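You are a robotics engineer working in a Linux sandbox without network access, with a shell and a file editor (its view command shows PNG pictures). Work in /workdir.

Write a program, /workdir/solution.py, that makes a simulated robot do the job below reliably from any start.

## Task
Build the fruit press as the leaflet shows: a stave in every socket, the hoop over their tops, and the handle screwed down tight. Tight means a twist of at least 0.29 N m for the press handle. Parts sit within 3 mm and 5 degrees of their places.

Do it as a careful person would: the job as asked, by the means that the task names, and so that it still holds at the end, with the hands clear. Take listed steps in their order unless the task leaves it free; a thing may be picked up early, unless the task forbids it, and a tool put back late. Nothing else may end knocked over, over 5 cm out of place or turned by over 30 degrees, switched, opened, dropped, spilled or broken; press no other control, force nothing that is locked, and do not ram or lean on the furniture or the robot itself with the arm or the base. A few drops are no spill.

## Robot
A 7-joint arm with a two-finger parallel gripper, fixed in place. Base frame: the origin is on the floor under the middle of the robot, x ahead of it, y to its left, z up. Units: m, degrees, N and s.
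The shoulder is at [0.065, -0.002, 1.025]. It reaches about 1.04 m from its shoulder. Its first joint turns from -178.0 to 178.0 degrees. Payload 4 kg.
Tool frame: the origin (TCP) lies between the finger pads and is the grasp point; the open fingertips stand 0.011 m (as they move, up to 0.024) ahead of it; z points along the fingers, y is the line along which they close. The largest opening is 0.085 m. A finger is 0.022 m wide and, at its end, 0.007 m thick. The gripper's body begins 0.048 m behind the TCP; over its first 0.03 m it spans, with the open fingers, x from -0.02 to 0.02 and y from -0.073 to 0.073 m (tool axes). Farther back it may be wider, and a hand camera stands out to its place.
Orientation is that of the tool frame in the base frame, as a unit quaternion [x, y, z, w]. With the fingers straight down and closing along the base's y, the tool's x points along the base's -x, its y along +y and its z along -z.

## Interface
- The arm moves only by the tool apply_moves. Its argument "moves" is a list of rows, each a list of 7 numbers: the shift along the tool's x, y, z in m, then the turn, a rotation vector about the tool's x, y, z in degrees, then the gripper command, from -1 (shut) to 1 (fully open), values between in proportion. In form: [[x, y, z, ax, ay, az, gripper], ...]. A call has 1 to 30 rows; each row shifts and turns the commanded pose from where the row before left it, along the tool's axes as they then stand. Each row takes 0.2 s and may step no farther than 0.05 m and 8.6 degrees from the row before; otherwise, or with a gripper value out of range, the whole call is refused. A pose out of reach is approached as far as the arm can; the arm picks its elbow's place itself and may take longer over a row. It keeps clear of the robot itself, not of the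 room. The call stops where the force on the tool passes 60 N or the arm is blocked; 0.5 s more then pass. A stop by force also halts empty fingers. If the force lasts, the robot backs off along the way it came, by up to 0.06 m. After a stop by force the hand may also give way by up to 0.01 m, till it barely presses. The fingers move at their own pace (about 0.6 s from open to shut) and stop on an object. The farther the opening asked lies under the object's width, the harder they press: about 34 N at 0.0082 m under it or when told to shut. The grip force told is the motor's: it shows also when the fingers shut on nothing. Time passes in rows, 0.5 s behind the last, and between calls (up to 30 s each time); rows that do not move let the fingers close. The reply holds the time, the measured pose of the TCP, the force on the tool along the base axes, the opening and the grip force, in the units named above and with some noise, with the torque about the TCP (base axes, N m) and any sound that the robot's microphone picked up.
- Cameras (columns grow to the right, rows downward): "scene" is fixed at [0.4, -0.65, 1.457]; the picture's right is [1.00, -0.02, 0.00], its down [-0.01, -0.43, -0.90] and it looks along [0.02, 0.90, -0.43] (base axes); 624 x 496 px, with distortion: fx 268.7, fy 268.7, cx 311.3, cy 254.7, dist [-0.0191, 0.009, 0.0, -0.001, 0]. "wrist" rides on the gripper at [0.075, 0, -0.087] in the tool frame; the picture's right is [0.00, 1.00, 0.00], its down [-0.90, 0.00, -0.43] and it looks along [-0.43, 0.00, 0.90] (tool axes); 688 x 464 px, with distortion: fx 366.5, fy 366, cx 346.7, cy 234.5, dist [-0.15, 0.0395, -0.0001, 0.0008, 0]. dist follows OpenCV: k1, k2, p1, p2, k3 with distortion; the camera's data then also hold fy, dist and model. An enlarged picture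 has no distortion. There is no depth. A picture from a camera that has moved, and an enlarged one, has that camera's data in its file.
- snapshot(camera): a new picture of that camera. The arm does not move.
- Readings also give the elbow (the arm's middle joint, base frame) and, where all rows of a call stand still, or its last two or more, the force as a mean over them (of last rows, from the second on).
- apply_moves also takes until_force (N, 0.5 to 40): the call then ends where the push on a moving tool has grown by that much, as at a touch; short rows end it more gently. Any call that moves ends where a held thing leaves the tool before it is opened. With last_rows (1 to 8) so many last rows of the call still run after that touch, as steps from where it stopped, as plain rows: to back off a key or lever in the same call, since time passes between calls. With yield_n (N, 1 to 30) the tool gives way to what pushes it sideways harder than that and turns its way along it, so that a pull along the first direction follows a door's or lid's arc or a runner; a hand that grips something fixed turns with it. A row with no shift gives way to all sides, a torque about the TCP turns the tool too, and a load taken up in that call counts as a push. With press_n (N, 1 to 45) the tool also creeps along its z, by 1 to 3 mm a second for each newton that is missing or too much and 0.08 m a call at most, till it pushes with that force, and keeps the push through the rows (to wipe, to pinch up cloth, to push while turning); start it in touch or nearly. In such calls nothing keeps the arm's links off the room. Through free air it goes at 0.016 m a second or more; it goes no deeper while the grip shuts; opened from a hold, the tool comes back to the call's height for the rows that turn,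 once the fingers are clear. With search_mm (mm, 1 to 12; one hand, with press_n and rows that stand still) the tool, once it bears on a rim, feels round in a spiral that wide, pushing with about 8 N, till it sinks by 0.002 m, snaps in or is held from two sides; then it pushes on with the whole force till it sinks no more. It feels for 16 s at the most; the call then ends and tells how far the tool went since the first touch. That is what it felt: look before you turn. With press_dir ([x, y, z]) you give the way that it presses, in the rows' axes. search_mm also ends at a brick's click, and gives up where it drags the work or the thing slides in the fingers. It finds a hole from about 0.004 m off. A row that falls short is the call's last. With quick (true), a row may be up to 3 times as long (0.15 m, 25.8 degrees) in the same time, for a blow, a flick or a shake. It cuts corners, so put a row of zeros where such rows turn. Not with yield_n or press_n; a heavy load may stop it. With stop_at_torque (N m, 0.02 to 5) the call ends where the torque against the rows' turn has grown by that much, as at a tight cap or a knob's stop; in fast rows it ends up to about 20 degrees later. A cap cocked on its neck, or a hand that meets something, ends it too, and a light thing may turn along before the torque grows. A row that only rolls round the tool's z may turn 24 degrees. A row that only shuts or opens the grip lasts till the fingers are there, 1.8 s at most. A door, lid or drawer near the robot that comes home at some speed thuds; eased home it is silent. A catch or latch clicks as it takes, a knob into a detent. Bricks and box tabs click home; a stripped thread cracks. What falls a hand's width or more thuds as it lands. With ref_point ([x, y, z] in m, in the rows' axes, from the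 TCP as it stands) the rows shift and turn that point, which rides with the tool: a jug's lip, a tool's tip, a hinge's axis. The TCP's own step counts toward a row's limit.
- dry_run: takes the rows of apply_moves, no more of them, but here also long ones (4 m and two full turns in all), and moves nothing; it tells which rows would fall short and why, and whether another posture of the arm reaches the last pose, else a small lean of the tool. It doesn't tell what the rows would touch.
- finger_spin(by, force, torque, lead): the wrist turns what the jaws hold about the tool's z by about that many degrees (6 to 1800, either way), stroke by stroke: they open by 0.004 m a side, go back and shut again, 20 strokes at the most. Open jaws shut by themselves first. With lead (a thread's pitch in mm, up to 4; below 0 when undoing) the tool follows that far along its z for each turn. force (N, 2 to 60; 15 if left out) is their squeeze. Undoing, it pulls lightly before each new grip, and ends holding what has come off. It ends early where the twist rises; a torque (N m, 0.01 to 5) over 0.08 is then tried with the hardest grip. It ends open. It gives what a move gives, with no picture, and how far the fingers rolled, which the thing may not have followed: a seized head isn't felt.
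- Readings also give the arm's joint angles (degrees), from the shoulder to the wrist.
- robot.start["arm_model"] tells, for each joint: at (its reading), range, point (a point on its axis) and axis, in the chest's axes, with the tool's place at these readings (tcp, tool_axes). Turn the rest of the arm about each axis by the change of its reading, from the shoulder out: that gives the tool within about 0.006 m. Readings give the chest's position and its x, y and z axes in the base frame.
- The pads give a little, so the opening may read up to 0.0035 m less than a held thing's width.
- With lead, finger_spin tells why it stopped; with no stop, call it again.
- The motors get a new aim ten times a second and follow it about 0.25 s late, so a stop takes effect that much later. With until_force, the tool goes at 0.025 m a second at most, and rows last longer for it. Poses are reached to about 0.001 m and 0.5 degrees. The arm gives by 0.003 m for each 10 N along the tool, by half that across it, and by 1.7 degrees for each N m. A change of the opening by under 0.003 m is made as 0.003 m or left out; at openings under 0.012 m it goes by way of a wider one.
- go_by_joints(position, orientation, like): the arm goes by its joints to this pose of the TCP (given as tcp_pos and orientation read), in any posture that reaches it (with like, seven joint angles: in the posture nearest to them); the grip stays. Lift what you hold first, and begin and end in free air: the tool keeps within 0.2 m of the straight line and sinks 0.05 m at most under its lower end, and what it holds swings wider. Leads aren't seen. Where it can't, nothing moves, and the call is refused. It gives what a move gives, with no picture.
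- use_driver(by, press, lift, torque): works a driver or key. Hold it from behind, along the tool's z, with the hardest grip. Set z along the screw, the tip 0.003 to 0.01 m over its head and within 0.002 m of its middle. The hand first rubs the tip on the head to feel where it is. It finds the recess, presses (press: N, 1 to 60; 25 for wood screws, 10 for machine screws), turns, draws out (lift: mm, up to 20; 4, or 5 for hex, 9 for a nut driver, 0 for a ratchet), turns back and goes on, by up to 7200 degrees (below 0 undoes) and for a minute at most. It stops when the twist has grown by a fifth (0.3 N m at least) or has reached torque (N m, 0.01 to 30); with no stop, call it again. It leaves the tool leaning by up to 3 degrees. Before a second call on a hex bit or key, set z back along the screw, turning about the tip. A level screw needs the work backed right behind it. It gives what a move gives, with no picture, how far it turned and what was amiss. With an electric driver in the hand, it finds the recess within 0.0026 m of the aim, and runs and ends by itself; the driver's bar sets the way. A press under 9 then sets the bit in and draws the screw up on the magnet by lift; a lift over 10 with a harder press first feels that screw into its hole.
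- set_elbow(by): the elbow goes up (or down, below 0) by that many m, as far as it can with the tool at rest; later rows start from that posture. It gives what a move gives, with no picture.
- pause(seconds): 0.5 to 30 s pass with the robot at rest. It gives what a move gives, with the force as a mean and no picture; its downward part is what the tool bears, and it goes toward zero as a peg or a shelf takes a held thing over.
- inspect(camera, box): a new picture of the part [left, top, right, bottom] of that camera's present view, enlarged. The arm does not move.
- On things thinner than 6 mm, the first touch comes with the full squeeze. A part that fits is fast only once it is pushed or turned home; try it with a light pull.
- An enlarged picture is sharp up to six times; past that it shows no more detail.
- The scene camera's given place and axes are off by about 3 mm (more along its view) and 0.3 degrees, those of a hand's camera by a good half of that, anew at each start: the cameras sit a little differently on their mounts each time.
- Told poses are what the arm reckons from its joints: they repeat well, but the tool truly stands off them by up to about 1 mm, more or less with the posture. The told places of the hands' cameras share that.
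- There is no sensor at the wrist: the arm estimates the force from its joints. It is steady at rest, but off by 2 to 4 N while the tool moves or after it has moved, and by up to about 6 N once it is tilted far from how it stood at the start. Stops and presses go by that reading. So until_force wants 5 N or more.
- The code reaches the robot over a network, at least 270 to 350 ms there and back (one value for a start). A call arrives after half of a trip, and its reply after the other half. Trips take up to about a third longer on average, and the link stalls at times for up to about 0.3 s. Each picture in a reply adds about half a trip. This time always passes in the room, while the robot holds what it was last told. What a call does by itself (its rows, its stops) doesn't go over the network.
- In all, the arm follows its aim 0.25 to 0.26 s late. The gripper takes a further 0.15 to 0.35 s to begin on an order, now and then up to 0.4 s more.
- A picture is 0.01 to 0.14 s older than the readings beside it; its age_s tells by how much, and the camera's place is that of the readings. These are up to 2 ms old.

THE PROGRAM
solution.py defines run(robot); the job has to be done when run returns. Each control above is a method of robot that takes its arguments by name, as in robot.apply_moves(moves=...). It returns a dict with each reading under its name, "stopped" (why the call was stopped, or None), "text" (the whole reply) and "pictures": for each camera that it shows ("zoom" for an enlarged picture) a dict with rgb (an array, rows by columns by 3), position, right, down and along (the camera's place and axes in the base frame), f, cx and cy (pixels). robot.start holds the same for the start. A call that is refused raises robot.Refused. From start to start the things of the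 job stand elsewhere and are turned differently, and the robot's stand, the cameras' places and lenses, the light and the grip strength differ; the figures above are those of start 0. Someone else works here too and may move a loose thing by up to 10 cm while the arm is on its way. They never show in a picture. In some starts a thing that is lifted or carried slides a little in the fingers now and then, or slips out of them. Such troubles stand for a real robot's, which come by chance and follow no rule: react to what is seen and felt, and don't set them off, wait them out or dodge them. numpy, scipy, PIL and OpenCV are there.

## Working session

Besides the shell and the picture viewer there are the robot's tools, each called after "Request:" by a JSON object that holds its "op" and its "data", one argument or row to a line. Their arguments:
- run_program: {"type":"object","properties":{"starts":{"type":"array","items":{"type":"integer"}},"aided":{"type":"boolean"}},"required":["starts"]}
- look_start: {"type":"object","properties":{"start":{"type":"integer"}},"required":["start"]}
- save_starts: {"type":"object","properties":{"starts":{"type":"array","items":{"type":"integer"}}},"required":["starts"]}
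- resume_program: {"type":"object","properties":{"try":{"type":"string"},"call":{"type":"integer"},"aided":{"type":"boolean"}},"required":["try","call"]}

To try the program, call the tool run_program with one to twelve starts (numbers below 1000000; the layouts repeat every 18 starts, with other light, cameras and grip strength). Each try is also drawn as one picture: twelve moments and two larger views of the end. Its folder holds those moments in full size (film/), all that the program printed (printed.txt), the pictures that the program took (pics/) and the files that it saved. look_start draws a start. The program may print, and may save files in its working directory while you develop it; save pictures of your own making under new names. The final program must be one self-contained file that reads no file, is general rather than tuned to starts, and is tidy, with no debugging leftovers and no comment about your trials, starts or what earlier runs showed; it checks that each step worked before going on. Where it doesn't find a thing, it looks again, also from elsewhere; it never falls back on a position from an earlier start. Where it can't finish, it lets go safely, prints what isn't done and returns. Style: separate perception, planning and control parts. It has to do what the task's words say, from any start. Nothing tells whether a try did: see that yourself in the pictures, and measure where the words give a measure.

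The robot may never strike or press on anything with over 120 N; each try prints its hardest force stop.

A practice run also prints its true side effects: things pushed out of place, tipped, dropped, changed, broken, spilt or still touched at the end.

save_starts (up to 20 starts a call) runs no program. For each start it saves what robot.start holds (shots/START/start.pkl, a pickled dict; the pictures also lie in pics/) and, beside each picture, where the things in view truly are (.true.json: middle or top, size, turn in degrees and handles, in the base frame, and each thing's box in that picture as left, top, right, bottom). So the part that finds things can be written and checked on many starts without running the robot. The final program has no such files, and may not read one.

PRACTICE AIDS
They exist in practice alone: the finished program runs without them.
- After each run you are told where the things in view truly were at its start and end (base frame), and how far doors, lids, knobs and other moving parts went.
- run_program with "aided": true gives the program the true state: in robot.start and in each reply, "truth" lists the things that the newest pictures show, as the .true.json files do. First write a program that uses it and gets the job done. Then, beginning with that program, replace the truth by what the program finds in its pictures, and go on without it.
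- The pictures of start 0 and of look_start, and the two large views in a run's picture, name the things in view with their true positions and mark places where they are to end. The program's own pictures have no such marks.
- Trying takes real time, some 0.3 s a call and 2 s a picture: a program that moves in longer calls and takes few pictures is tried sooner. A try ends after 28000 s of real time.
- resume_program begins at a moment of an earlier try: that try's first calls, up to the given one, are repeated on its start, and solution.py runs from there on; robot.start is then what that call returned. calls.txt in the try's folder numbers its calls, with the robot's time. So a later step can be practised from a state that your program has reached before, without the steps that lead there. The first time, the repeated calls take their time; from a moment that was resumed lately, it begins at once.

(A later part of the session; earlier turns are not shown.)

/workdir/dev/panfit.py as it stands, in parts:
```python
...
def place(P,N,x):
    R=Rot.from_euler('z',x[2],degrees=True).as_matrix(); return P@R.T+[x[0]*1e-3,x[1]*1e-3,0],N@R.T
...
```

View /workdir/pics/m.png

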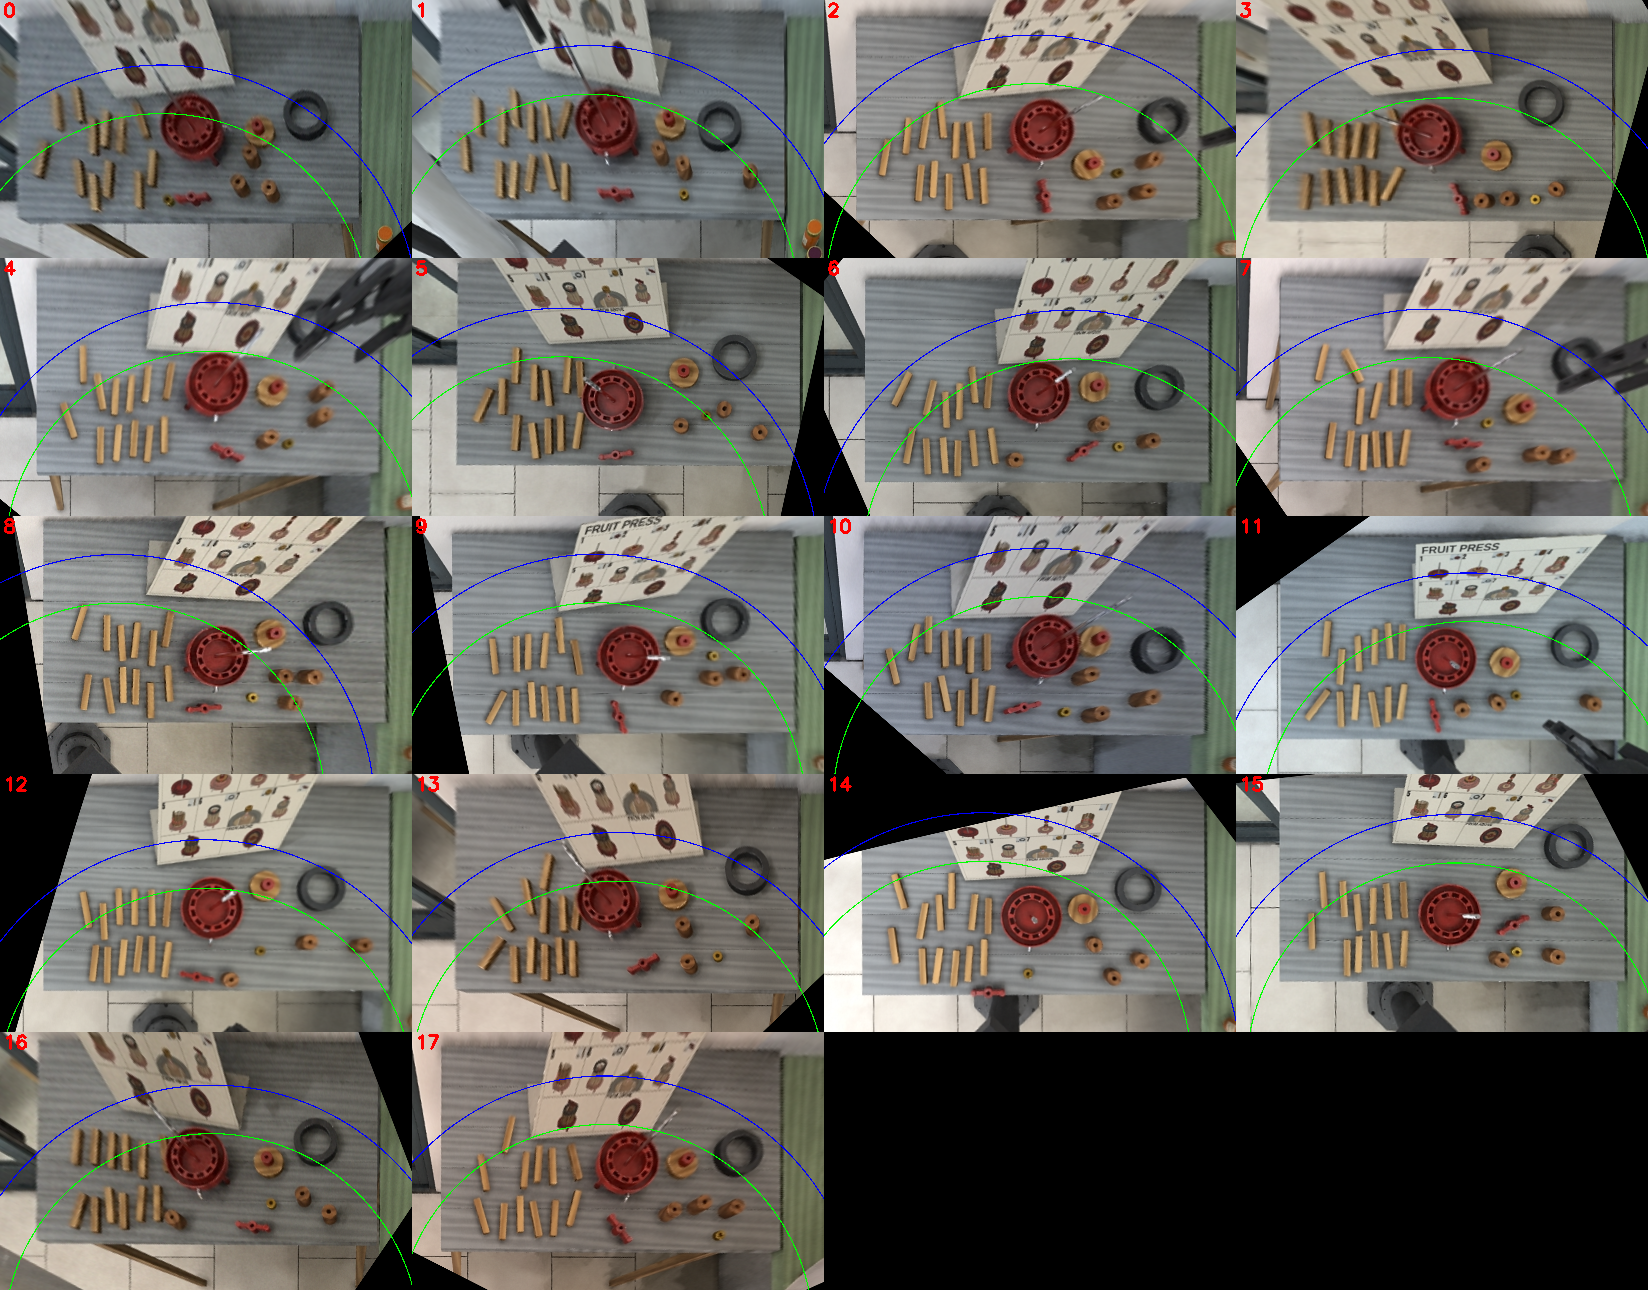

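```bash
cd /workdir; df -h . | tail -1; mkdir -p src; cat > src/1_geometry.py <<'EOF'
"""Builds the fruit press in the leaflet's order: plate, blocks, staves, hoop, collar, handle.

The file has five parts: geometry (the kit's and the hand's shapes), perception, planning,
control, and the job itself. Lengths are in m, angles in degrees, poses are 4 x 4 matrices.
"""
import itertools
from dataclasses import dataclass
from functools import lru_cache

import cv2
import numpy as np
from scipy.ndimage import gaussian_filter1d, map_coordinates
from scipy.spatial.transform import Rotation

# =====================================================================================
# Geometry
# =====================================================================================

MM = 0.001
X, Y, Z = np.eye(3)

STAVE_WIDTH, STAVE_THICK, STAVE_LENGTH = 0.022, 0.012, 0.125
SOCKETS, SOCKET_CIRCLE, SOCKET_WIDTH, SOCKET_THICK = 12, 0.064, 0.0227, 0.0127
PAN_FLOOR, PAN_RADIUS = 0.040, 0.099
RING_TOP, RING_RADIUS = 0.058, 0.0753
RIM_TOP, RIM_INNER = 0.054, 0.0949
SPINDLE_TOP, SPINDLE_RADIUS, THREAD_PITCH = 0.207, 0.006, 0.00175
PLATE_HEIGHT, BLOCK_HEIGHT, COLLAR_HEIGHT, HANDLE_HEIGHT = 0.030, 0.036, 0.012, 0.024
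HOOP_OUTER, HOOP_INNER, HOOP_HEIGHT = 0.075, 0.0525, 0.020
PAD_HALF_WIDTH = 0.011
FULL_OPENING = 0.085
CAMERA_PLACE = np.array([0.075, 0.0, -0.0875])


def unit(v):
    v = np.asarray(v, float)
    return v / np.maximum(np.linalg.norm(v, axis=-1, keepdims=True), 1e-12)


def wrap(angle, period=360.0):
    return (angle + period / 2) % period - period / 2


def bearing(v):
    return float(np.degrees(np.arctan2(v[1], v[0])))


def direction(angle):
    a = np.radians(angle)
    return np.stack([np.cos(a), np.sin(a), np.zeros_like(a)], -1)


def turn(vector):
    """Rotation matrix of a rotation vector in degrees."""
    return cv2.Rodrigues(np.radians(np.asarray(vector, float)))[0]


def turn_vector(rotation):
    return Rotation.from_matrix(rotation).as_rotvec(degrees=True)


def pose(place=(0, 0, 0), rotation=np.eye(3)):
    out = np.eye(4)
    out[:3, :3], out[:3, 3] = rotation, place
    return out


def inverse(frame):
    return pose(-frame[:3, :3].T @ frame[:3, 3], frame[:3, :3].T)


def apply(frame, points):
    return np.asarray(points) @ frame[:3, :3].T + frame[:3, 3]


def shifted(frame, by):
    return pose(frame[:3, 3] + by, frame[:3, :3])


def turned_about(point, vector):
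    """The motion that turns space by a rotation vector about a point."""
    rotation = turn(vector)
    return pose(point - rotation @ point, rotation)


def apart(a, b):
    """Level distance between two poses."""
    return float(np.linalg.norm(a[:2, 3] - b[:2, 3]))


def lean(frame):
    """Angle between a pose's z and the vertical."""
    return float(np.degrees(np.arccos(np.clip(frame[2, 2], -1, 1))))


def attitude(heading, tilt=0.0):
    """Tool axes with the camera toward heading and the fingers raised by tilt toward it."""
    return turn(Z * heading) @ turn(-Y * tilt) @ np.diag([1.0, -1.0, -1.0])


def circle(radius, height, count=48):
    return direction(np.arange(count) * 360 / count) * radius + Z * height


def drum(radius, low, high, bevel=0.001, at=0.0):
    rings = [(radius - bevel, low), (radius, low + bevel), (radius, high - bevel), (radius - bevel, high)]
    return np.vstack([circle(r, z) for r, z in rings]) + X * at


def corners(low, high):
    return np.array(list(itertools.product(*zip(low, high))), float)


@dataclass(frozen=True, eq=False)
class Kind:
    """A kind of part. Its origin is the middle of its foot, its z points up once it is built in."""
    name: str
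    count: int
    colour: str
    height: float
    radius: float
    grip_width: float
    pieces: tuple
    bore: float = 0.0

    @property
    def middle(self):
        return Z * self.height / 2


STAVE = Kind("stave", SOCKETS, "wood", STAVE_LENGTH, 0.0125, STAVE_WIDTH, (np.vstack([
    corners((-0.011, -0.006, 0.003), (0.011, 0.006, STAVE_LENGTH - 0.003)),
    corners((-0.0095, -0.0045, 0.0), (0.0095, 0.0045, STAVE_LENGTH))]),))
PLATE = Kind("plate", 1, "wood", PLATE_HEIGHT, 0.051, 0.040, (drum(0.051, 0, 0.014),), 0.007)
BLOCK = Kind("block", 3, "wood", BLOCK_HEIGHT, 0.025, 0.050, (drum(0.025, 0, BLOCK_HEIGHT, 0.002),), 0.0068)
COLLAR = Kind("collar", 1, "wood", COLLAR_HEIGHT, 0.016, 0.032, (drum(0.016, 0, COLLAR_HEIGHT),), 0.0067)
HOOP = Kind("hoop", 1, "dark", HOOP_HEIGHT, HOOP_OUTER, HOOP_OUTER - HOOP_INNER,
            (drum(HOOP_OUTER, 0, HOOP_HEIGHT, 0.0005),), HOOP_INNER)
HANDLE = Kind("handle", 1, "red", HANDLE_HEIGHT, 0.0575, 0.032, (
    drum(0.016, 0, HANDLE_HEIGHT), corners((-0.048, -0.007, 0.008), (0.048, 0.007, 0.020)),
    drum(0.0095, 0.008, 0.026, 0.002, -0.048), drum(0.0095, 0.008, 0.026, 0.002, 0.048)), 0.0065)
KINDS = (PLATE, BLOCK, STAVE, HOOP, COLLAR, HANDLE)
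PAN_PIECES = (drum(PAN_RADIUS, 0.0, RING_TOP), drum(SPINDLE_RADIUS, PAN_FLOOR, SPINDLE_TOP))


def socket_pose(index):
    """Where a stave stands, in the pan's frame; the pan's x points away from its spout."""
    angle = (index + 0.5) * 360 / SOCKETS
    return pose(direction(angle) * SOCKET_CIRCLE + Z * PAN_FLOOR, turn(Z * (angle + 90)))


def fingertip(gap):
    """How far the fingertips stand ahead of the TCP; they swing on links as they close."""
    return float(np.sqrt(0.05715 ** 2 - (gap / 2 - 0.005) ** 2) - 0.0326)


@dataclass(frozen=True, eq=False)
class Solid:
    """A box, or a cylinder about its z, and the extra room that it is to be given."""
    frame: np.ndarray
    half: np.ndarray
    round: bool = False
    margin: float = 0.0

    @staticmethod
    def between(low, high, **more):
        low, high = np.array(low) * MM, np.array(high) * MM
        return Solid(pose((low + high) / 2), abs(high - low) / 2, **more)

    def vertices(self):
        if self.round:
            return apply(self.frame, np.vstack([circle(self.half[0], s * self.half[2], 16) for s in (-1, 1)]))
        return apply(self.frame, corners(-self.half, self.half))

    def distance(self, points):
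        local = abs((points - self.frame[:3, 3]) @ self.frame[:3, :3])
        if self.round:
            out = np.stack([np.hypot(local[:, 0], local[:, 1]), local[:, 2]], -1) - self.half[1:]
        else:
            out = local - self.half
        return np.linalg.norm(np.maximum(out, 0), axis=-1) + np.minimum(out.max(-1), 0) - self.margin


@lru_cache(maxsize=None)
def _hand_solids(gap_mm):
    g, tip = gap_mm / 2, fingertip(gap_mm * MM) / MM
    solids = []
    for s in (-1, 1):
        solids += [Solid.between((-11, s * g, tip - 6), (11, s * (g + 7), tip)),
                   Solid.between((-11, s * g, tip - 38), (11, s * (g + 12), tip - 6)),
                   Solid.between((-14, s * g, tip - 50), (14, s * (g + 26), tip - 34)),
                   Solid.between((-19, s * g / 2, tip - 66), (19, s * min(g + 42, 73), tip - 48))]
    span = 58 + 0.36 * g
    return tuple(solids + [
        Solid.between((-20, -span, -94), (20, span, -42)),
        Solid.between((-39, -39, -130), (39, 39, -92), round=True, margin=0.003),
        Solid.between((-47, -47, -310), (47, 47, -130), round=True, margin=0.005),
        Solid(pose((0.0715, 0, -0.090), turn(-Y * 25.5)), np.array([0.0105, 0.022, 0.0115]), margin=0.005),
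        Solid.between((30, -9, -116), (62, 9, -92), margin=0.003),
        Solid.between((-51, -18, -109), (-28, 18, -75), margin=0.004),
        Solid.between((30, -48, -153), (72, 48, -124), margin=0.005)])


def hand_solids(gap):
    """The gripper, its cameras and the wrist, in the tool frame."""
    return _hand_solids(int(round(gap / MM)))


def part_solids(kind, frame):
    """A part's pieces as solids, with the part at the given pose."""
    solids = []
    for piece in kind.pieces:
        low, high = piece.min(0), piece.max(0)
        solids.append(Solid(frame @ pose((low + high) / 2), (high - low) / 2, round=len(piece) > 16))
    return tuple(solids)


@dataclass(eq=False)
class Thing:
    """A part at a pose. Of two sightings the one with the lower doubt is kept."""
    kind: Kind
    frame: np.ndarray
    doubt: float = 0.0

    @property
    def middle(self):
        return apply(self.frame, self.kind.middle)

    def pieces(self):
        return [apply(self.frame, piece) for piece in self.kind.pieces]


EOF
cat > src/2_perception.py <<'EOF'
# =====================================================================================
# Perception
# =====================================================================================

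class View:
    """A picture with its camera. mount corrects the camera's told place (mm) and axes (degrees)."""

    def __init__(self, picture, white=np.ones(3), mount=np.zeros(6), tool=None, gap=None):
        self.picture, self.white, self.tool, self.gap = picture, white, tool, gap
        self.size = picture["rgb"].shape[:2]
        self.focal = np.array([picture["f"], picture.get("fy") or picture["f"]])
        self.centre = np.array([picture["cx"], picture["cy"]])
        dist = picture.get("dist")
        self.dist = np.zeros(5) if dist is None else np.asarray(dist, float)
        u, _, vt = np.linalg.svd(np.stack([picture["right"], picture["down"], picture["along"]], 1))
        self._told_axes = u @ vt
        self._channels = {}
        self.remount(mount)

    def remount(self, mount):
        self.place = np.asarray(self.picture["position"]) + self._told_axes @ mount[:3] * MM
        self.axes = self._told_axes @ turn(mount[3:])

    def _ideal(self, points):
        local = (np.asarray(points) - self.place) @ self.axes
        return local[..., :2] / np.maximum(local[..., 2:], 0.004)

    def _to_pixels(self, xy):
        k1, k2, p1, p2, k3 = self.dist
        x, y = xy[..., 0], xy[..., 1]
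        r2 = np.minimum(x * x + y * y, 2.5)
        gain = 1 + r2 * (k1 + r2 * (k2 + r2 * k3))
        return np.stack([x * gain + 2 * p1 * x * y + p2 * (r2 + 2 * x * x),
                         y * gain + 2 * p2 * x * y + p1 * (r2 + 2 * y * y)], -1) * self.focal + self.centre

    def project(self, points):
        return self._to_pixels(self._ideal(points))

    def on_level(self, pixels, height):
        """Where the rays through pixels meet the level plane at height."""
        pixels = np.asarray(pixels, float)
        xy = (pixels - self.centre) / self.focal
        for _ in range(12):
            xy = xy + (pixels - self._to_pixels(xy)) / self.focal
        rays = np.concatenate([xy, np.ones_like(xy[..., :1])], -1) @ self.axes.T
        return self.place + rays * (height - self.place[2]) / np.minimum(rays[..., 2:], -0.02)

    def scale(self, point):
        """Pixels per m at a point."""
        return self.focal[0] / max((point - self.place) @ self.axes[:, 2], 0.02)

    def sample(self, image, pixels, outside=0.0):
        return map_coordinates(image, [pixels[..., 1], pixels[..., 0]], output=np.float32, order=1, cval=outside)

    def channel(self, name):
        """An image that is high on things of the named colour."""
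        if not self._channels:
            rgb = cv2.GaussianBlur(self.picture["rgb"].astype(np.float32), (0, 0), 0.7)
            r, g, b = np.moveaxis(rgb / self.white.astype(np.float32), -1, 0)
            light = np.log((r + g + b) / 3 + 8)
            self._channels = {"wood": (np.minimum(g, r) - b) / (g + b + 24), "red": (r - g) / (r + g + 16),
                              "light": light * 0.3, "dark": np.log(np.maximum(r, g) + 8) * -0.3,
                              "paint": r / 400}
        return self._channels[name]

    def colour_mask(self, colour):
        wood, red = self.channel("wood"), self.channel("red")
        if colour == "wood":
            return (wood > 0.11) & (red > 0.03) & (red < wood + 0.13)
        if colour == "red":
            return (red > 0.17) & (red > wood + 0.13)
        dark = self.channel("dark")
        small = cv2.resize(dark, None, fx=0.25, fy=0.25, interpolation=cv2.INTER_AREA)
        width = int(self.focal[0] * 0.08) | 1
        around = cv2.morphologyEx(small, cv2.MORPH_OPEN, np.ones((width, width), np.uint8))
        return (dark - cv2.resize(around, self.size[::-1]) > 0.135) & (abs(red) < 0.09) & (abs(wood) < 0.09)

    def hull(self, vertices):
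        """Indices of the vertices on a convex piece's outline, in order."""
        return cv2.convexHull(self._ideal(vertices).astype(np.float32), returnPoints=False)[:, 0]

    def cover(self, pieces, grow=0):
        """The pixels that convex pieces cover."""
        mask = np.zeros(self.size, np.uint8)
        steps = np.linspace(0, 1, 6, endpoint=False)[None, :, None]
        for piece in pieces:
            if ((piece - self.place) @ self.axes[:, 2]).max() > 0.02:
                xy = self._ideal(piece)[self.hull(piece)]
                xy = (xy[:, None] + steps * (np.roll(xy, -1, 0) - xy)[:, None]).reshape(-1, 2)
                cv2.fillPoly(mask, [np.round(self._to_pixels(xy) * 4).astype(np.int32)], 1, shift=2)
        return cv2.dilate(mask, np.ones((2 * grow + 1,) * 2, np.uint8)) if grow else mask

    def hidden(self, pieces=()):
        """The pixels taken by the hand and by the given pieces."""
        hand = [] if self.tool is None else [apply(self.tool, s.vertices()) for s in hand_solids(self.gap)[:9]]
        return self.cover(hand + list(pieces), grow=2)

    def box_around(self, points, border=8):
        pixels = self.project(points)
        low = np.clip(pixels.min(0) - border, 0, np.array(self.size[::-1]) - 40)
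        high = np.clip(pixels.max(0) + border, low + 40, self.size[::-1])
        return [int(v) for v in (*low, *high)]


def white_balance(picture, pixels=None):
    """The colour cast, from the picture's nearly grey pixels (or from those among the given ones)."""
    rgb = cv2.blur(picture["rgb"].astype(np.float32), (5, 5))
    if pixels is not None:
        pixels = pixels[((pixels >= 0) & (pixels < rgb.shape[1::-1])).all(1)].astype(int)
        rgb = rgb[pixels[:, 1], pixels[:, 0]]
    rgb = rgb.reshape(-1, 3)
    grey = rgb[(rgb.min(1) > np.maximum(50, 0.72 * rgb.max(1))) & (rgb.max(1) < 245)]
    return np.median(grey / grey.mean(1, keepdims=True), 0) if len(grey) > 50 else np.ones(3)


@dataclass
class Edges:
    """Model points, and the pixels and normals of the picture's edges that they were matched with."""
    points: np.ndarray
    pixels: np.ndarray
    normals: np.ndarray
    sought: int

    def misfit(self, view, frame):
        return ((view.project(apply(frame, self.points)) - self.pixels) * self.normals).sum(1)


def find_edges(view, channel, frame, points, normals, reach, hidden):
    """Looks along each image normal, up to reach pixels either way, for where the channel falls."""
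    pixels = view.project(apply(frame, points))
    steps = np.arange(-np.ceil(reach) - 2, np.ceil(reach) + 2.1, 0.5)
    lines = pixels[:, None] + steps[None, :, None] * normals[:, None]
    along = normals[:, None, ::-1] * [1, -1]
    values = sum(view.sample(view.channel(channel), lines + s * along) for s in (-1.5, 0, 1.5)) / 3
    blind = gaussian_filter1d(view.sample(hidden, lines, outside=1.0), 1.5, axis=1) > 0.05
    fall = np.where(blind, 0, -gaussian_filter1d(values, 2.0, order=1, axis=1))
    peaks = (fall[:, 1:-1] >= fall[:, :-2]) & (fall[:, 1:-1] > fall[:, 2:]) & ~blind[:, :-2] & ~blind[:, 2:]
    merit = np.where(peaks, fall[:, 1:-1], 0) / (1 + (steps[1:-1] / (reach + 2)) ** 2)
    rows, best = np.arange(len(points)), merit.argmax(1) + 1
    a, b, c = fall[rows, best - 1], fall[rows, best], fall[rows, best + 1]
    offset = steps[best] + 0.25 * np.clip((a - c) / np.minimum(a - 2 * b + c, -1e-9), -1, 1)
    in_sight = ~blind[:, len(steps) // 2]
    good = in_sight & (merit.max(1) > 0.004)
    return Edges(points[good], (pixels + offset[:, None] * normals)[good], normals[good], int(in_sight.sum()))


def level_normals(view, frame, points, outward):
    """Image normals of level edges whose low side lies toward outward (in the model's frame)."""
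    pixels = view.project(apply(frame, points))
    along = view.project(apply(frame, points + np.cross(outward, Z) * 1e-4)) - pixels
    normals = unit(along[:, ::-1] * [1, -1])
    side = ((view.project(apply(frame, points + outward * 1e-4)) - pixels) * normals).sum(1)
    return normals * np.where(side < 0, -1, 1)[:, None]


def outline(view, kind, frame):
    """Model points on a part's outline as the camera sees it, with outward image normals."""
    points, normals = [], []
    placed = [apply(frame, piece) for piece in kind.pieces]
    for i, piece in enumerate(kind.pieces):
        order = view.hull(placed[i])
        order = np.append(order, order[0])
        run = np.append(0, np.cumsum(np.linalg.norm(np.diff(view.project(placed[i][order]), axis=0), axis=1) + 1e-9))
        count = int(np.clip(run[-1] / 3, 24, 240))
        at = (np.arange(count) + 0.5) / count * run[-1]
        k = np.searchsorted(run, at) - 1
        edge = piece[order[k + 1]] - piece[order[k]]
        found = piece[order[k]] + edge * ((at - run[k]) / (run[k + 1] - run[k]))[:, None]
        pixels = view.project(apply(frame, found))
        along = view.project(apply(frame, found + unit(edge) * 1e-4)) - pixels
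        keep = np.ones(count, bool)
        if len(placed) > 1:
            keep = view.sample(view.cover(placed[:i] + placed[i + 1:], grow=1), pixels) < 0.5
        points.append(found[keep])
        normals.append(unit(along[:, ::-1] * [1, -1])[keep])
    if kind is HOOP:
        inward = -circle(1.0, 0.0, 120)
        wall_seen = ((apply(inverse(frame), view.place) + inward * kind.bore) * inward).sum(1) > 0
        points.append(-inward * kind.bore + np.outer(~wall_seen, Z * kind.height))
        normals.append(level_normals(view, frame, points[-1], inward))
    return np.vstack(points), np.vstack(normals)


def solve(misfit, x, spread, tolerance):
    """Robust least squares from x; spread is how far each unknown is expected to be from zero."""
    prior = 1 / np.asarray(spread, float) ** 2
    for _ in range(2):
        errors = misfit(x)
        slopes = np.stack([(misfit(x + e * 0.01) - errors) / 0.01 for e in np.eye(len(x))], 1)
        step = np.zeros(len(x))
        for widen in (4, 2, 1, 1, 1):
            weight = 1 / (1 + ((errors + slopes @ step) / (tolerance * widen)) ** 2) ** 2 / 4
            normal = slopes.T @ (slopes * weight[:, None]) + np.diag(prior)
            step = -np.linalg.solve(normal, slopes.T @ (weight * errors) + prior * x)
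        x = x + step
    return x


def narrowing(first, last=2.5):
    """Search widths in pixels, halving from first to last."""
    return np.geomspace(max(first, last), last, 2 + int(np.log2(max(first / last, 1))))


def fit_outline(view, kind, pose_of, x, spread, reach, hidden):
    """Fits the unknowns x of a part's pose to its outline. Gives the pose and the share that matches."""
    x = np.asarray(x, float)
    scale = view.scale(apply(pose_of(x), kind.middle))
    for pixels in narrowing(reach * scale):
        frame = pose_of(x)
        edges = find_edges(view, kind.colour, frame, *outline(view, kind, frame), pixels, hidden)
        if len(edges.points) < 10:
            return frame, 0.0
        x = solve(lambda v: edges.misfit(view, pose_of(v)), x, spread, pixels / 2)
    close = abs(edges.misfit(view, pose_of(x))) < max(1.2, 0.0006 * scale)
    return pose_of(x), close.sum() / edges.sought


def slid(frame, middle):
    """Poses got by sliding (mm) and turning (degrees) a thing on its level support."""
    return lambda x: shifted(turned_about(middle, Z * x[2]) @ frame, np.array([x[0], x[1], 0]) * MM)


def blobs(mask, least):
    """Each connected patch of a mask as its filled picture and its border pixels."""
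    mask = cv2.morphologyEx(mask.astype(np.uint8), cv2.MORPH_OPEN, np.ones((3, 3), np.uint8))
    for border in cv2.findContours(mask, cv2.RETR_EXTERNAL, cv2.CHAIN_APPROX_NONE)[0]:
        if cv2.contourArea(border) >= least:
            yield cv2.drawContours(np.zeros_like(mask), [border], -1, 1, -1), border[:, 0]


def footprint(view, border, height):
    """Middle, length, width and bearing of the rectangle round a patch, taken to lie at height."""
    (x, y), (a, b), angle = cv2.minAreaRect((view.on_level(border, height)[:, :2] / MM).astype(np.float32))
    return np.array([x * MM, y * MM, height]), max(a, b) * MM, min(a, b) * MM, angle + (90 if b > a else 0)


# ------------------------------------------------------------------ the pan and the leaflet

@lru_cache(maxsize=None)
def pan_edges():
    """Points on the sharp edges of sockets, ring and rim, each with the way to its darker side."""
    points, outward = [], []
    for index in range(SOCKETS):
        frame = shifted(socket_pose(index), Z * (RING_TOP - PAN_FLOOR))
        for s in (-1, 1):
            for u in (-0.35, -0.12, 0.12, 0.35):
                points.append(apply(frame, [u * SOCKET_WIDTH, s * SOCKET_THICK / 2, 0]))
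                outward.append(-s * frame[:3, 1])
            for u in (-0.25, 0.0, 0.25):
                points.append(apply(frame, [s * SOCKET_WIDTH / 2, u * SOCKET_THICK, 0]))
                outward.append(-s * frame[:3, 0])
    rays = circle(1.0, 0.0, 90)
    return (np.vstack([points, circle(RING_RADIUS, RING_TOP, 90), circle(RIM_INNER, RIM_TOP, 90)]),
            np.vstack([outward, rays, -rays]))


def spot_pan(view):
    """The rough middle of the pan's rim, from the largest round red patch and its apparent size."""
    best = None
    red = cv2.morphologyEx(view.colour_mask("red").astype(np.uint8), cv2.MORPH_CLOSE, np.ones((3, 3), np.uint8))
    for patch, border in blobs(red, 300):
        rays = unit(view.on_level(border, view.place[2] - 1.0) - view.place)
        sight = unit(rays.mean(0))
        across = rays @ unit(np.cross(sight, Z + X * 1e-6))
        middle = view.place + sight * 2 * PAN_RADIUS / np.ptp(across)
        _, length, width, _ = footprint(view, border, middle[2])
        if width > 0.15 and length < 0.32 and np.hypot(*middle[:2]) < 1.1 and 0.5 < middle[2] < 1.0:
            if best is None or patch.sum() > best[0]:
                best = patch.sum(), middle
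    return None if best is None else best[1]


def match_pan(view, frame, reach, hidden):
    points, outward = pan_edges()
    return find_edges(view, "paint", frame, points, level_normals(view, frame, points, outward), reach, hidden)


def moved_pan(frame, x):
    return pose(frame[:3, 3] + x[:3] * MM, turn(Z * x[3]) @ frame[:3, :3])


def fit_pan(view, frame, reach=0.003, in_front=(), spread=(5, 5, 0.3, 2)):
    """Refines the pan's pose in one picture. Gives it, the share of edges that match and their number."""
    x = np.zeros(4)
    hidden = view.hidden(in_front)
    for pixels in narrowing(reach * view.scale(frame[:3, 3])):
        edges = match_pan(view, moved_pan(frame, x), pixels, hidden)
        if len(edges.points) < 20:
            return frame, 0.0, 0
        x = solve(lambda v: edges.misfit(view, moved_pan(frame, v)), x, spread, pixels / 2)
    close = int((abs(edges.misfit(view, moved_pan(frame, x))) < 1.3).sum())
    return moved_pan(frame, x), close / edges.sought, close


def find_pan(view):
    """The pan's pose, but for whole socket steps of turn, from a close picture; or None."""
    middle = spot_pan(view)
    if middle is None:
        return None
    fits = [fit_pan(view, pose(middle - Z * RIM_TOP, turn(Z * yaw)), 0.008, spread=(30, 30, 30, 10))
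            for yaw in np.arange(0, 360 / SOCKETS, 5)]
    frame, share, _ = max(fits, key=lambda fit: fit[2])
    return frame if share > 0.7 else None


def calibrate(views, frame):
    """The hand camera's mounting error and the pan's pose, from pictures taken from several sides."""
    x = np.zeros(10 + 6 * len(views))
    spread = np.r_[10, 10, 10, 5, [1.5] * 3, [0.15] * 3, ([0.15] * 3 + [0.04] * 3) * len(views)] * 1.5

    def misfit(v, matches):
        errors = []
        for view, edges, wobble in zip(views, matches, v[10:].reshape(-1, 6)):
            view.remount(v[4:10] + wobble)
            errors.append(edges.misfit(view, moved_pan(frame, v)))
        return np.concatenate(errors)

    own = [fit_pan(view, frame, 0.006, spread=(10, 10, 10, 5))[0] for view in views]
    matches = [match_pan(view, seen, 3, view.hidden()) for view, seen in zip(views, own)]
    for tolerance in (20, 5, 1.2):
        x = solve(lambda v: misfit(v, matches), x, spread, tolerance)
    return x[4:10], moved_pan(frame, x)


def face_spout(views, frame):
    """Turns the pan's pose by whole socket steps so that its x points away from the steel spout."""
    angles = np.arange(SOCKETS) * 360 / SOCKETS
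    scores = []
    for view in views:
        hidden, row = view.hidden([apply(frame, piece) for piece in PAN_PIECES]), []
        for angle in angles:
            local = [[[-r, s, 0.036] for r in np.linspace(0.103, 0.116, 8)]
                     for s in (-0.011, -0.003, -0.0015, 0.0, 0.0015, 0.003, 0.011)]
            pixels = view.project(apply(frame @ pose(rotation=turn(Z * angle)), local))
            seen = (view.sample(hidden, pixels, outside=1.0) < 0.5).all(0)
            grey = np.maximum(view.sample(view.channel("wood"), pixels), view.sample(view.channel("red"), pixels)) < 0.1
            light = view.sample(view.channel("light"), pixels)
            gleam = (light[1:-1].max(0) - light[[0, -1]].max(0)) * grey[3]
            row.append(gleam[seen].sum())
        scores.append(row)
    return frame @ pose(rotation=turn(Z * angles[np.sum(scores, 0).argmax()]))


LEAFLET_WIDTH, LEAFLET_DEPTH, LEAFLET_HEIGHT = 0.42, 0.17, 0.265


def find_leaflet(views, pan):
    """The pose of the leaflet's foot, a long pale edge behind the pan; its x points to the back."""
    away = bearing(pan[:3, 3])
    angles, depths = away + np.arange(-56, 57, 2.0), np.arange(0.09, 0.32, 0.005)
    sides = np.arange(-0.42, 0.421, 0.01)
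    ahead, left = direction(angles)[:, None, None], direction(angles + 90)[:, None, None]
    points = pan[:3, 3] + ahead * depths[:, None, None] + left * sides[:, None]
    total, count = np.zeros(points.shape[:3]), np.zeros(points.shape[:3])
    for view in views:
        hidden = view.hidden([apply(pan, piece) for piece in PAN_PIECES]) | view.colour_mask("wood")
        near, far = view.project(points - ahead * 0.007), view.project(points + ahead * 0.007)
        seen = view.sample(hidden, near, 1.0) + view.sample(hidden, far, 1.0) < 0.1
        rise = view.sample(view.channel("light"), far) - view.sample(view.channel("light"), near)
        total += seen * (np.clip(rise, 0, 0.08) - 0.03)
        count += seen
    span = int(LEAFLET_WIDTH / 0.01)
    running = np.cumsum(total / np.maximum(count, 1), axis=2)
    score = (running[..., span:] - running[..., :-span]) / span
    a, d, s = np.unravel_index(score.argmax(), score.shape)
    return pose(points[a, d, s + span // 2], turn(Z * angles[a])) if score.max() > 0.012 else None


# ------------------------------------------------------------------ loose parts

def resting(kind, rotation, middle, table):
    """The pose of a part that lies on the table with its middle over the given point."""
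    frame = pose(middle - rotation @ kind.middle, rotation)
    return shifted(frame, Z * (table - min(apply(frame, piece)[:, 2].min() for piece in kind.pieces)))


def guesses(view, colour, border, table):
    """The parts and poses that could account for a patch, judged by its size."""
    def lying(kind, height, rotation):
        middle, _, _, angle = footprint(view, border, table + height / 2)
        return kind, resting(kind, turn(Z * angle) @ rotation, middle, table)

    _, length, width, _ = footprint(view, border, table + 0.012)
    upright, on_side = np.eye(3), turn(Y * 90)
    if colour == "red" and 0.085 < length < 0.14 and 0.022 < width < 0.06:
        yield lying(HANDLE, 0.034, upright)
    if colour != "wood":
        return
    if 0.09 < length < 0.15 and 0.009 < width < 0.042:
        yield lying(STAVE, STAVE_THICK, on_side @ turn(Z * 90))
        yield lying(STAVE, STAVE_WIDTH, on_side)
    if 0.092 < length < 0.135 and 0.07 < width:
        yield lying(PLATE, 0.014, upright)
    if 0.045 < length < 0.105 and 0.036 < width < 0.068:
        yield lying(BLOCK, BLOCK_HEIGHT, upright)
    if 0.027 < length < 0.052 and 0.025 < width < 0.04:
        yield lying(COLLAR, COLLAR_HEIGHT, upright)


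def sighting(view, kind, frame, hidden, reach):
    """Fits a guessed part to the picture; gives it as a Thing, and the share of its outline that matches."""
    middle = apply(frame, kind.middle)
    spread = (30, 30, 30 if kind in (STAVE, HANDLE) or lean(frame) > 45 else 0.01)
    frame, share = fit_outline(view, kind, slid(frame, middle), np.zeros(3), spread, reach, hidden)
    sight = view.place - middle
    return Thing(kind, frame, float(sight @ sight / sight[2] / max(share, 0.01))), share


def find_hoop(view, table, hidden):
    """The dark ring of the hoop's size in a picture, or None."""
    step, top = 0.003, table + HOOP_HEIGHT
    axis = np.arange(-0.6, 0.6, step)
    grid = np.stack([*np.meshgrid(axis + view.place[0], axis + view.place[1]), np.full((len(axis),) * 2, top)], -1)
    pixels = view.project(grid)
    seen = 1 - view.sample(hidden, pixels, outside=1.0)
    dark = view.sample(view.colour_mask("dark").astype(np.uint8), pixels)
    radius = np.hypot(*np.mgrid[-34:35, -34:35]) * step
    band = ((radius > HOOP_INNER + step) & (radius < HOOP_OUTER - step)).astype(np.float32)
    rest = ((radius < HOOP_INNER - 0.016) | ((radius > HOOP_OUTER + 0.016) & (radius < 0.1))).astype(np.float32)
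    score = cv2.filter2D(dark * seen, -1, band / band.sum() - rest / rest.sum())
    if score.max() < 0.45:
        return None
    middle = grid[np.unravel_index(score.argmax(), score.shape)]
    thing, share = sighting(view, HOOP, pose(middle - Z * HOOP_HEIGHT), hidden, 0.012)
    return thing if share > 0.6 else None


def find_things(view, table, hidden):
    """The loose parts that lie on the table in plain sight."""
    things = []
    for colour in ("wood", "red"):
        for patch, border in blobs(view.colour_mask(colour) & (hidden == 0), 80):
            best = None
            for kind, frame in guesses(view, colour, border, table):
                thing, share = sighting(view, kind, frame, hidden, 0.008)
                drawn = view.cover(thing.pieces()) & (hidden == 0)
                overlap = (drawn & patch).sum() / (drawn | patch).sum()
                if share > 0.6 and overlap > 0.75 and (best is None or share + overlap > best[0]):
                    best = share + overlap, thing
            if best:
                things.append(best[1])
    hoop = find_hoop(view, table, hidden)
    return things + [hoop] if hoop else things


EOF
cat > dev/lib.py <<'EOF'
import glob,pickle,json,sys,time
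for _f in sorted(glob.glob('/workdir/src/[0-9]_*.py')): exec(compile(open(_f).read(),_f,'exec'))
np.set_printoptions(precision=2,suppress=True,linewidth=170)
def ld(f):
    d=pickle.load(open(f,'rb'))
    if 'png' in d: d['rgb']=cv2.imdecode(d['png'],1)
    return d
def draw(view,things=(),hidden=None,pan=None,im=None):
    im=view.picture['rgb'][...,::-1].copy() if im is None else im
    if hidden is not None: cv2.drawContours(im,cv2.findContours(hidden.astype(np.uint8),cv2.RETR_LIST,cv2.CHAIN_APPROX_NONE)[0],-1,(255,0,0),1)
    pts=[apply(t.frame,outline(view,t.kind,t.frame)[0]) for t in things]
    if pan is not None: pts.append(apply(pan,pan_edges()[0]))
    for P in pts:
        for u in view.project(P): cv2.circle(im,tuple(int(v) for v in np.round(u)),0,(0,255,0),-1)
    for t in things: cv2.putText(im,t.kind.name[:2],tuple(int(v) for v in view.project(t.middle)),0,0.4,(255,255,0),1)
    return im
def sheet(ims,cols,name='m',s=1.0):
    H=max(i.shape[0] for i in ims); W=max(i.shape[1] for i in ims)
    ims=[np.pad(i,((0,H-i.shape[0]),(0,W-i.shape[1]),(0,0))) for i in ims]
    ims+= [0*ims[0]]*(-len(ims)%cols)
    im=np.vstack([np.hstack(ims[i:i+cols]) for i in range(0,len(ims),cols)])
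    cv2.imwrite(f'/workdir/pics/{name}.png',cv2.resize(im,None,fx=s,fy=s,interpolation=cv2.INTER_AREA))
def truth(s):
    th={}
    for c in ['scene','wrist']:
        for t in json.load(open(f'/workdir/shots/{s}/pics/000_{c}.true.json'))['things']: th[(t['name'],tuple(t['centre']))]=t
    return list(th.values())
EOF
cat > dev/t.py <<'EOF'
from lib import *
ims=[]
for s in range(18):
    d=ld(f'shots/{s}/start.pkl'); th=truth(s); c=np.array(th[0]['centre'])+direction(th[0]['yaw']+90)*0.012; c[2]=0.794
    sc=d['pictures']['scene']; sv=View(sc,white_balance(sc)); m=spot_pan(sv)
    h=find_hoop(sv,0.74,sv.hidden())
    p=d['pictures']['wrist']; tool=pose(d['tcp_pos'],Rotation.from_quat(d['orientation']).as_matrix())
    w=white_balance(p,View(p).project(np.vstack([circle(r,-0.054,200)+c for r in np.arange(.12,.3,.02)])))
    v=View(p,w,tool=tool,gap=d['finger_gap']); t0=time.time()
    hid=v.hidden([apply(pose(c-Z*0.054),q) for q in PAN_PIECES]); T=find_things(v,0.74,hid)
    err=[min(np.linalg.norm(np.array(t['centre'])-x.middle) for t in th)*1000 for x in T]
    print(s,None if m is None else ((m-c)*1000).round(),w,' '.join(f'{x.kind.name[:2]}{e:.0f}' for x,e in zip(T,err)),round(time.time()-t0,2),[x.middle[:2].round(3) for x in T if x.kind is HOOP])
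    ims.append(draw(v,T,hid))
sheet([ims[i] for i in (1,2,5,10,13,17)],3)
EOF
python3 dev/t.py
```

```text
/dev/vda        252G  1.6G   80G   2% /
0 [  3.  16. -33.] [0.99 1.01 1.01] bl3 st4 st2 co2 st128 st3 st3 st156 st3 st2 st3 st2 st4 ha95 0.17 []
1 [ -0.  23. -33.] [0.97 1.02 1.01] pl4 bl3 bl3 co4 st1 st2 st1 st14 st14 ha188 0.13 []
2 [  5.   2. -20.] [1.04 1.01 0.95] st3 st109 st3 st4 bl1 st6 co2 pl2 st4 bl2 st9 st3 st3 bl2 st4 ha190 ho153 0.17 [array([ 0.65, -0.44])]
3 [  2.   2. -23.] [1.01 1.01 0.98] st4 st119 st56 st3 st3 st3 pl3 st3 st3 bl4 st4 st3 bl3 st3 st3 ha87 ho229 0.17 [array([ 0.76, -0.33])]
4 [ 19. -13. -34.] [1.01 1.   0.99] st4 st5 bl2 st4 bl2 st4 co2 bl2 st3 st4 st4 st3 st4 ha143 0.14 []
5 [ 4. -0. -9.] [0.98 1.02 1.01] bl2 co1 bl1 st3 st6 st2 st4 ha161 0.09 []
6 [-2. -3. -6.] [0.94 1.01 1.05] st1 st1 bl2 co4 st1 st1 bl2 st1 st1 st0 ha105 0.13 []
7 [  4.  -7. -22.] [0.98 1.   1.01] st142 st6 st6 st6 pl6 st6 co6 st6 bl5 st5 st5 st5 st6 st5 bl5 ha89 ho259 0.17 [array([ 0.77, -0.5 ])]
8 [  2. -11. -25.] [1.   1.01 0.99] bl6 bl5 co5 st2 st1 st2 st1 st2 st1 ha145 0.12 []
9 [ 10.  -8. -21.] [1.   1.01 0.99] bl2 co2 bl1 pl1 bl1 st2 ha151 ho128 0.09 [array([0.83, 0.16])]
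10 [ -3.   2. -20.] [0.95 1.   1.05] st77 pl2 st110 st3 st2 st2 st2 st2 bl2 bl2 st2 st2 st6 co2 bl2 st1 st1 ha105 ho180 0.19 [array([ 0.6 , -0.39])]
11 [  2.  -1. -10.] [0.91 1.02 1.07] pl3 co4 bl2 st3 bl0 ho202 0.07 [array([0.78, 0.2 ])]
12 [6. 6. 1.] [1.03 1.01 0.96] pl1 bl3 co2 bl2 st1 st2 st2 st3 st3 st2 st75 st118 st3 st3 st4 st4 ha112 0.18 []
13 [ -3.  -6. -15.] [1.06 1.01 0.93] st1 st85 st1 st1 st0 bl4 bl3 co4 st7 bl3 st0 st1 st0 st0 st1 ha155 0.16 []
14 [-0.  2. -5.] [1.05 0.99 0.95] st3 st2 st2 st1 st1 co2 pl1 bl1 bl1 bl1 ha117 0.13 []
15 [ 5. -4.  2.] [0.97 1.01 1.02] st2 st2 st67 st2 st140 st1 st1 st1 st1 0.12 []
16 [ 10.   2. -27.] [1.02 1.01 0.97] st3 st2 st1 pl3 st1 co3 st1 st2 st3 st6 bl2 st2 st4 ha103 0.15 []
17 [ -8.   7. -20.] [1.02 1.   0.98] pl2 st2 st2 st3 bl3 bl2 bl3 st2 co3 ha168 ho198 0.11 [array([ 0.69, -0.46])]
```

```bash
cd /workdir; cat > src/3_planning.py <<'EOF'
# =====================================================================================
# Planning
# =====================================================================================

class World:
    """What is known of the table: the pan, the leaflet, loose parts and parts that are built in."""

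    def __init__(self, pan):
        self.pan = pan
        self.leaflet = None
        self.loose = []
        self.built = []
        self.area = None

    @property
    def table(self):
        return self.pan[2, 3]

    def press_parts(self):
        return [Thing(t.kind, self.pan @ t.frame) for t in self.built]

    def built_pieces(self):
        return [piece for t in self.press_parts() for piece in t.pieces()]

    def press_pieces(self):
        return [apply(self.pan, piece) for piece in PAN_PIECES] + self.built_pieces()

    def stack_height(self):
        return PAN_FLOOR + sum(t.kind.height for t in self.built if t.kind in (PLATE, BLOCK, COLLAR))

    def of_kind(self, kind):
        return [t for t in self.loose if t.kind is kind]

    def on_table(self, point):
        """How far a point lies inside the part of the table where things were seen."""
        return cv2.pointPolygonTest(self.area, (float(point[0]), float(point[1])), True)

    def note_area(self):
        points = [piece for t in self.loose for piece in t.pieces()] + [apply(self.pan, PAN_PIECES[0])]
        self.area = cv2.convexHull(np.vstack(points)[:, :2].astype(np.float32))

    def plausible(self, thing):
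        if apart(thing.frame, self.pan) > 0.75:
            return False
        if self.leaflet is None:
            return True
        x, y, _ = apply(inverse(self.leaflet), thing.middle)
        return x < 0 or (abs(y) > LEAFLET_WIDTH / 2 and x < 0.3)

    def take_in(self, view, hidden, things):
        """Adds what a picture shows, and forgets what it shows to be gone."""
        def gone(old):
            drawn = view.cover(old.pieces()) > 0
            seen = drawn & (hidden == 0)
            if seen.sum() < max(150, 0.5 * drawn.sum()) or view.sample(drawn, view.project(old.middle[None]))[0] < 1:
                return False
            return view.colour_mask(old.kind.colour)[seen].mean() < (0.15 if old.kind is HOOP else 0.4)

        kept = [old for old in self.loose if not gone(old)]
        for new in filter(self.plausible, things):
            twins = [old for old in kept if old.kind is new.kind and np.linalg.norm(old.middle - new.middle) < 0.018]
            if new.kind.count == 1:
                twins = [old for old in kept if old.kind is new.kind]
            better = [old for old in twins
                      if old.doubt < 0.7 * new.doubt and np.linalg.norm(old.middle - new.middle) < 0.006]
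            kept = [old for old in kept if old not in twins] + (better[:1] or [new])
        self.loose = kept


class Kinematics:
    """The arm's joints, and its postures with the elbow straight up."""

    def __init__(self, start):
        model = start["arm_model"]
        points = np.array(model["point"]) + start["chest position"]
        self.shoulder = np.array([points[0, 0], points[0, 1], points[1, 2]])
        self.upper = np.linalg.norm(points[3] - points[1])
        self.fore = np.linalg.norm(points[5] - points[3])
        self.hand = np.linalg.norm(np.array(model["tcp"]) - model["point"][5])
        limits = np.array(model["range"])
        self.low = limits[:, 0] + [10, 10, 10, 10, 15, 6, 12]
        self.high = limits[:, 1] - [10, 10, 10, 6, 15, 6, 12]

    def chain(self, q):
        """The tool's pose and the elbow's place at the joint angles q."""
        axes = turn(Z * q[0]) @ turn(Y * q[1])
        elbow = self.shoulder + axes[:, 2] * self.upper
        axes = axes @ turn(-Z * q[2]) @ turn(Y * q[3])
        wrist = elbow + axes[:, 2] * self.fore
        axes = axes @ turn(-Z * q[4]) @ turn(Y * q[5]) @ turn(Z * (180 - q[6]))
        return pose(wrist + axes[:, 2] * self.hand, axes), elbow

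    def postures(self, tool):
        """The joint angles, within their limits, that bring the tool to a pose."""
        wrist = tool[:3, 3] - self.hand * tool[:3, 2] - self.shoulder
        out = np.hypot(*wrist[:2])
        cosine = (wrist @ wrist - self.upper ** 2 - self.fore ** 2) / (2 * self.upper * self.fore)
        if abs(cosine) > 1 or out < 0.2:
            return []
        bend = np.arccos(cosine)
        pitch = np.arctan2(out, wrist[2]) - np.arctan2(self.fore * np.sin(bend), self.upper + self.fore * cosine)
        arm = [bearing(wrist), np.degrees(pitch), 0.0, np.degrees(bend)]
        m = (turn(Z * arm[0]) @ turn(Y * (arm[1] + arm[3]))).T @ tool[:3, :3] @ turn(Z * 180)
        a, b, c = np.degrees([-np.arctan2(m[1, 2], m[0, 2]), np.arccos(np.clip(m[2, 2], -1, 1)),
                              -np.arctan2(m[2, 1], -m[2, 0])])
        both = np.array([arm + [a, b, c], arm + [wrap(a + 180), -b, wrap(c + 180)]])
        return [q for q in both if b > 12 and (q > self.low).all() and (q < self.high).all()]

    def follow(self, q, tools):
        """The postures along a row of tool poses, from q on without a jump; or None."""
        track = []
        for tool in tools:
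            q = min(self.postures(tool), key=lambda option: abs(option - q).max(), default=None)
            if q is None or (track and abs(q - track[-1]).max() > 50):
                return None
            track.append(q)
        return track

    @staticmethod
    def strain(q):
        """Grows as a posture nears a stretched arm, a straight wrist or a joint's end."""
        over = [35 - q[3], q[3] - 125, 30 - abs(q[5]), abs(q[5]) - 100, (abs(q[4]) - 80) / 2, (abs(q[6]) - 130) / 2]
        return float(np.sum(np.maximum(over, 0) ** 2)) / 400

    @staticmethod
    def effort(a, b):
        return float(np.linalg.norm((a - b) * [1, 1, 0.5, 1, 0.5, 0.5, 0.4])) / 100


@lru_cache(maxsize=None)
def skin(kind):
    """Points about 6 mm apart on a part's surface; with no kind, on the pan's."""
    def tube(inner, outer, low, high):
        rings = [(r, z) for r in spaced(inner, outer) for z in (low, high)]
        rings += [(outer, z) for z in spaced(low, high)[1:-1]]
        return [circle(r, z, max(1, int(r / MM))) for r, z in rings]

    def spaced(low, high):
        return np.linspace(low, high, 2 + int((high - low) / 0.0065))

    if kind is None:
        return np.vstack(tube(0.09, PAN_RADIUS, 0.03, RIM_TOP) + tube(0.055, RING_RADIUS, RING_TOP, RING_TOP)
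                         + tube(0, SPINDLE_RADIUS, PAN_FLOOR, SPINDLE_TOP)
                         + [circle(PAN_RADIUS, 0.012, 90), corners((-0.123, -0.005, 0.02), (-0.11, 0.005, 0.042))])
    if kind in (STAVE, HANDLE):
        low, high = np.vstack(kind.pieces).min(0), np.vstack(kind.pieces).max(0)
        return np.array(list(itertools.product(*map(spaced, low, high))))
    if kind is PLATE:
        return np.vstack(tube(0.02, kind.radius, 0, 0.014) + tube(kind.bore, 0.02, 0.014, kind.height))
    return np.vstack(tube(kind.bore, kind.radius, 0, kind.height))


class Obstacles:
    """Everything that the hand has to keep clear of, as points."""
    AMPLE = 0.04

    def __init__(self, world, but=None):
        self.table, self.leaflet = world.table, world.leaflet
        things = [t for t in world.loose if t is not but] + world.press_parts()
        clouds = [apply(world.pan, skin(None))] + [apply(t.frame, skin(t.kind)) for t in things]
        if world.leaflet is not None:
            half = LEAFLET_WIDTH / 2 + 0.02
            sheet = [(u * LEAFLET_DEPTH - 0.015, y, u * (LEAFLET_HEIGHT + 0.015))
                     for u in np.linspace(0, 1, 20) for y in np.linspace(-half, half, 28)]
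            clouds.append(apply(world.leaflet, sheet))
        self.points = np.vstack(clouds)
        self.tall = self.points[self.points[:, 2] > self.table + 0.12]

    def room(self, tool, solids):
        """The least distance from solids that ride with the tool to any thing."""
        if self.leaflet is not None:
            if apply(inverse(self.leaflet) @ tool, [[0, 0, -0.31], [0.05, 0, -0.1]])[:, 0].max() > LEAFLET_DEPTH:
                return -1.0
        extent = solid_vertices(solids)[0]
        local = (self.points - tool[:3, 3]) @ tool[:3, :3]
        local = local[((local > extent.min(0) - self.AMPLE) & (local < extent.max(0) + self.AMPLE)).all(1)]
        return min([self.AMPLE] + [solid.distance(local).min() for solid in solids if len(local)])

    def headroom(self, tool, solids):
        """The height of the solids over the table."""
        vertices, margins = solid_vertices(solids)
        return (vertices @ tool[2, :3] - margins).min() + tool[2, 3] - self.table

    def forearm_room(self, elbow, wrist):
        along = np.clip((self.tall - elbow) @ (wrist - elbow) / np.sum((wrist - elbow) ** 2), 0, 1)
        return np.linalg.norm(self.tall - elbow - np.outer(along, wrist - elbow), axis=1).min() - 0.06


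@lru_cache(maxsize=64)
def solid_vertices(solids):
    vertices = [solid.vertices() for solid in solids]
    return np.vstack(vertices), np.concatenate([np.full(len(v), s.margin) for v, s in zip(vertices, solids)])


@dataclass
class Approach:
    """A tool pose to work at, the pose from which it is reached in a straight line, and that one's posture."""
    tool: np.ndarray
    entry: np.ndarray
    q: np.ndarray
    cost: float
    opening: float = 0.0


def pinch(point, heading, tilt, width, floor):
    """The tool pose whose pads meet over point, with the fingers' lowest corner at the height floor."""
    axes, inset = attitude(heading, tilt), 0.010
    rise = inset * np.cos(np.radians(tilt)) + PAD_HALF_WIDTH * abs(np.sin(np.radians(tilt)))
    return pose(np.array([point[0], point[1], floor + rise]) - axes[:, 2] * (fingertip(width) - inset), axes)


class Planner:
    """Chooses grasps, places, viewpoints and the ways between them."""
    HEADINGS = np.arange(-180, 180, 15.0)

    def __init__(self, kinematics, world):
        self.kin, self.world = kinematics, world

    # ---- choosing among tool poses

    def choose(self, options, q, obstacles, load=(), least=0.002):
        """The best of (tool, entry, opening, cost) options that is within reach and clear, or None."""
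        ranked = []
        for tool, entry, opening, cost in options:
            line = [shifted(entry, (tool[:3, 3] - entry[:3, 3]) * s) for s in (0, 0.4, 0.75, 1)]
            for start in self.kin.postures(entry):
                track = self.kin.follow(start, line)
                if track:
                    total = cost + self.kin.effort(q, start) + max(map(self.kin.strain, track))
                    ranked.append((Approach(tool, entry, start, total, opening), line))
        best = None
        for option, line in sorted(ranked, key=lambda pair: pair[0].cost):
            if best is not None and option.cost >= best.cost:
                break
            hand = hand_solids(option.opening)
            room = min(obstacles.room(tool, hand) for tool in line)
            if room < least or obstacles.headroom(option.tool, hand[8:]) < 0.003:
                continue
            if load and obstacles.room(option.entry, load) < 0.002:
                continue
            option.cost += (max(0.012 - room, 0) / 0.007) ** 2
            if best is None or option.cost < best.cost:
                best = option
        return best

    def viewpoint(self, target, distance, q, gap, headings=None):
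        """A pose from which the hand camera sees target from about that far, as steeply as may be."""
        options = []
        for heading in self.HEADINGS if headings is None else headings:
            for slant, far in itertools.product((-10, 0, 10, 20, 30, 40, 50), (1.0, 0.85, 0.7)):
                axes = attitude(heading, slant + 17)
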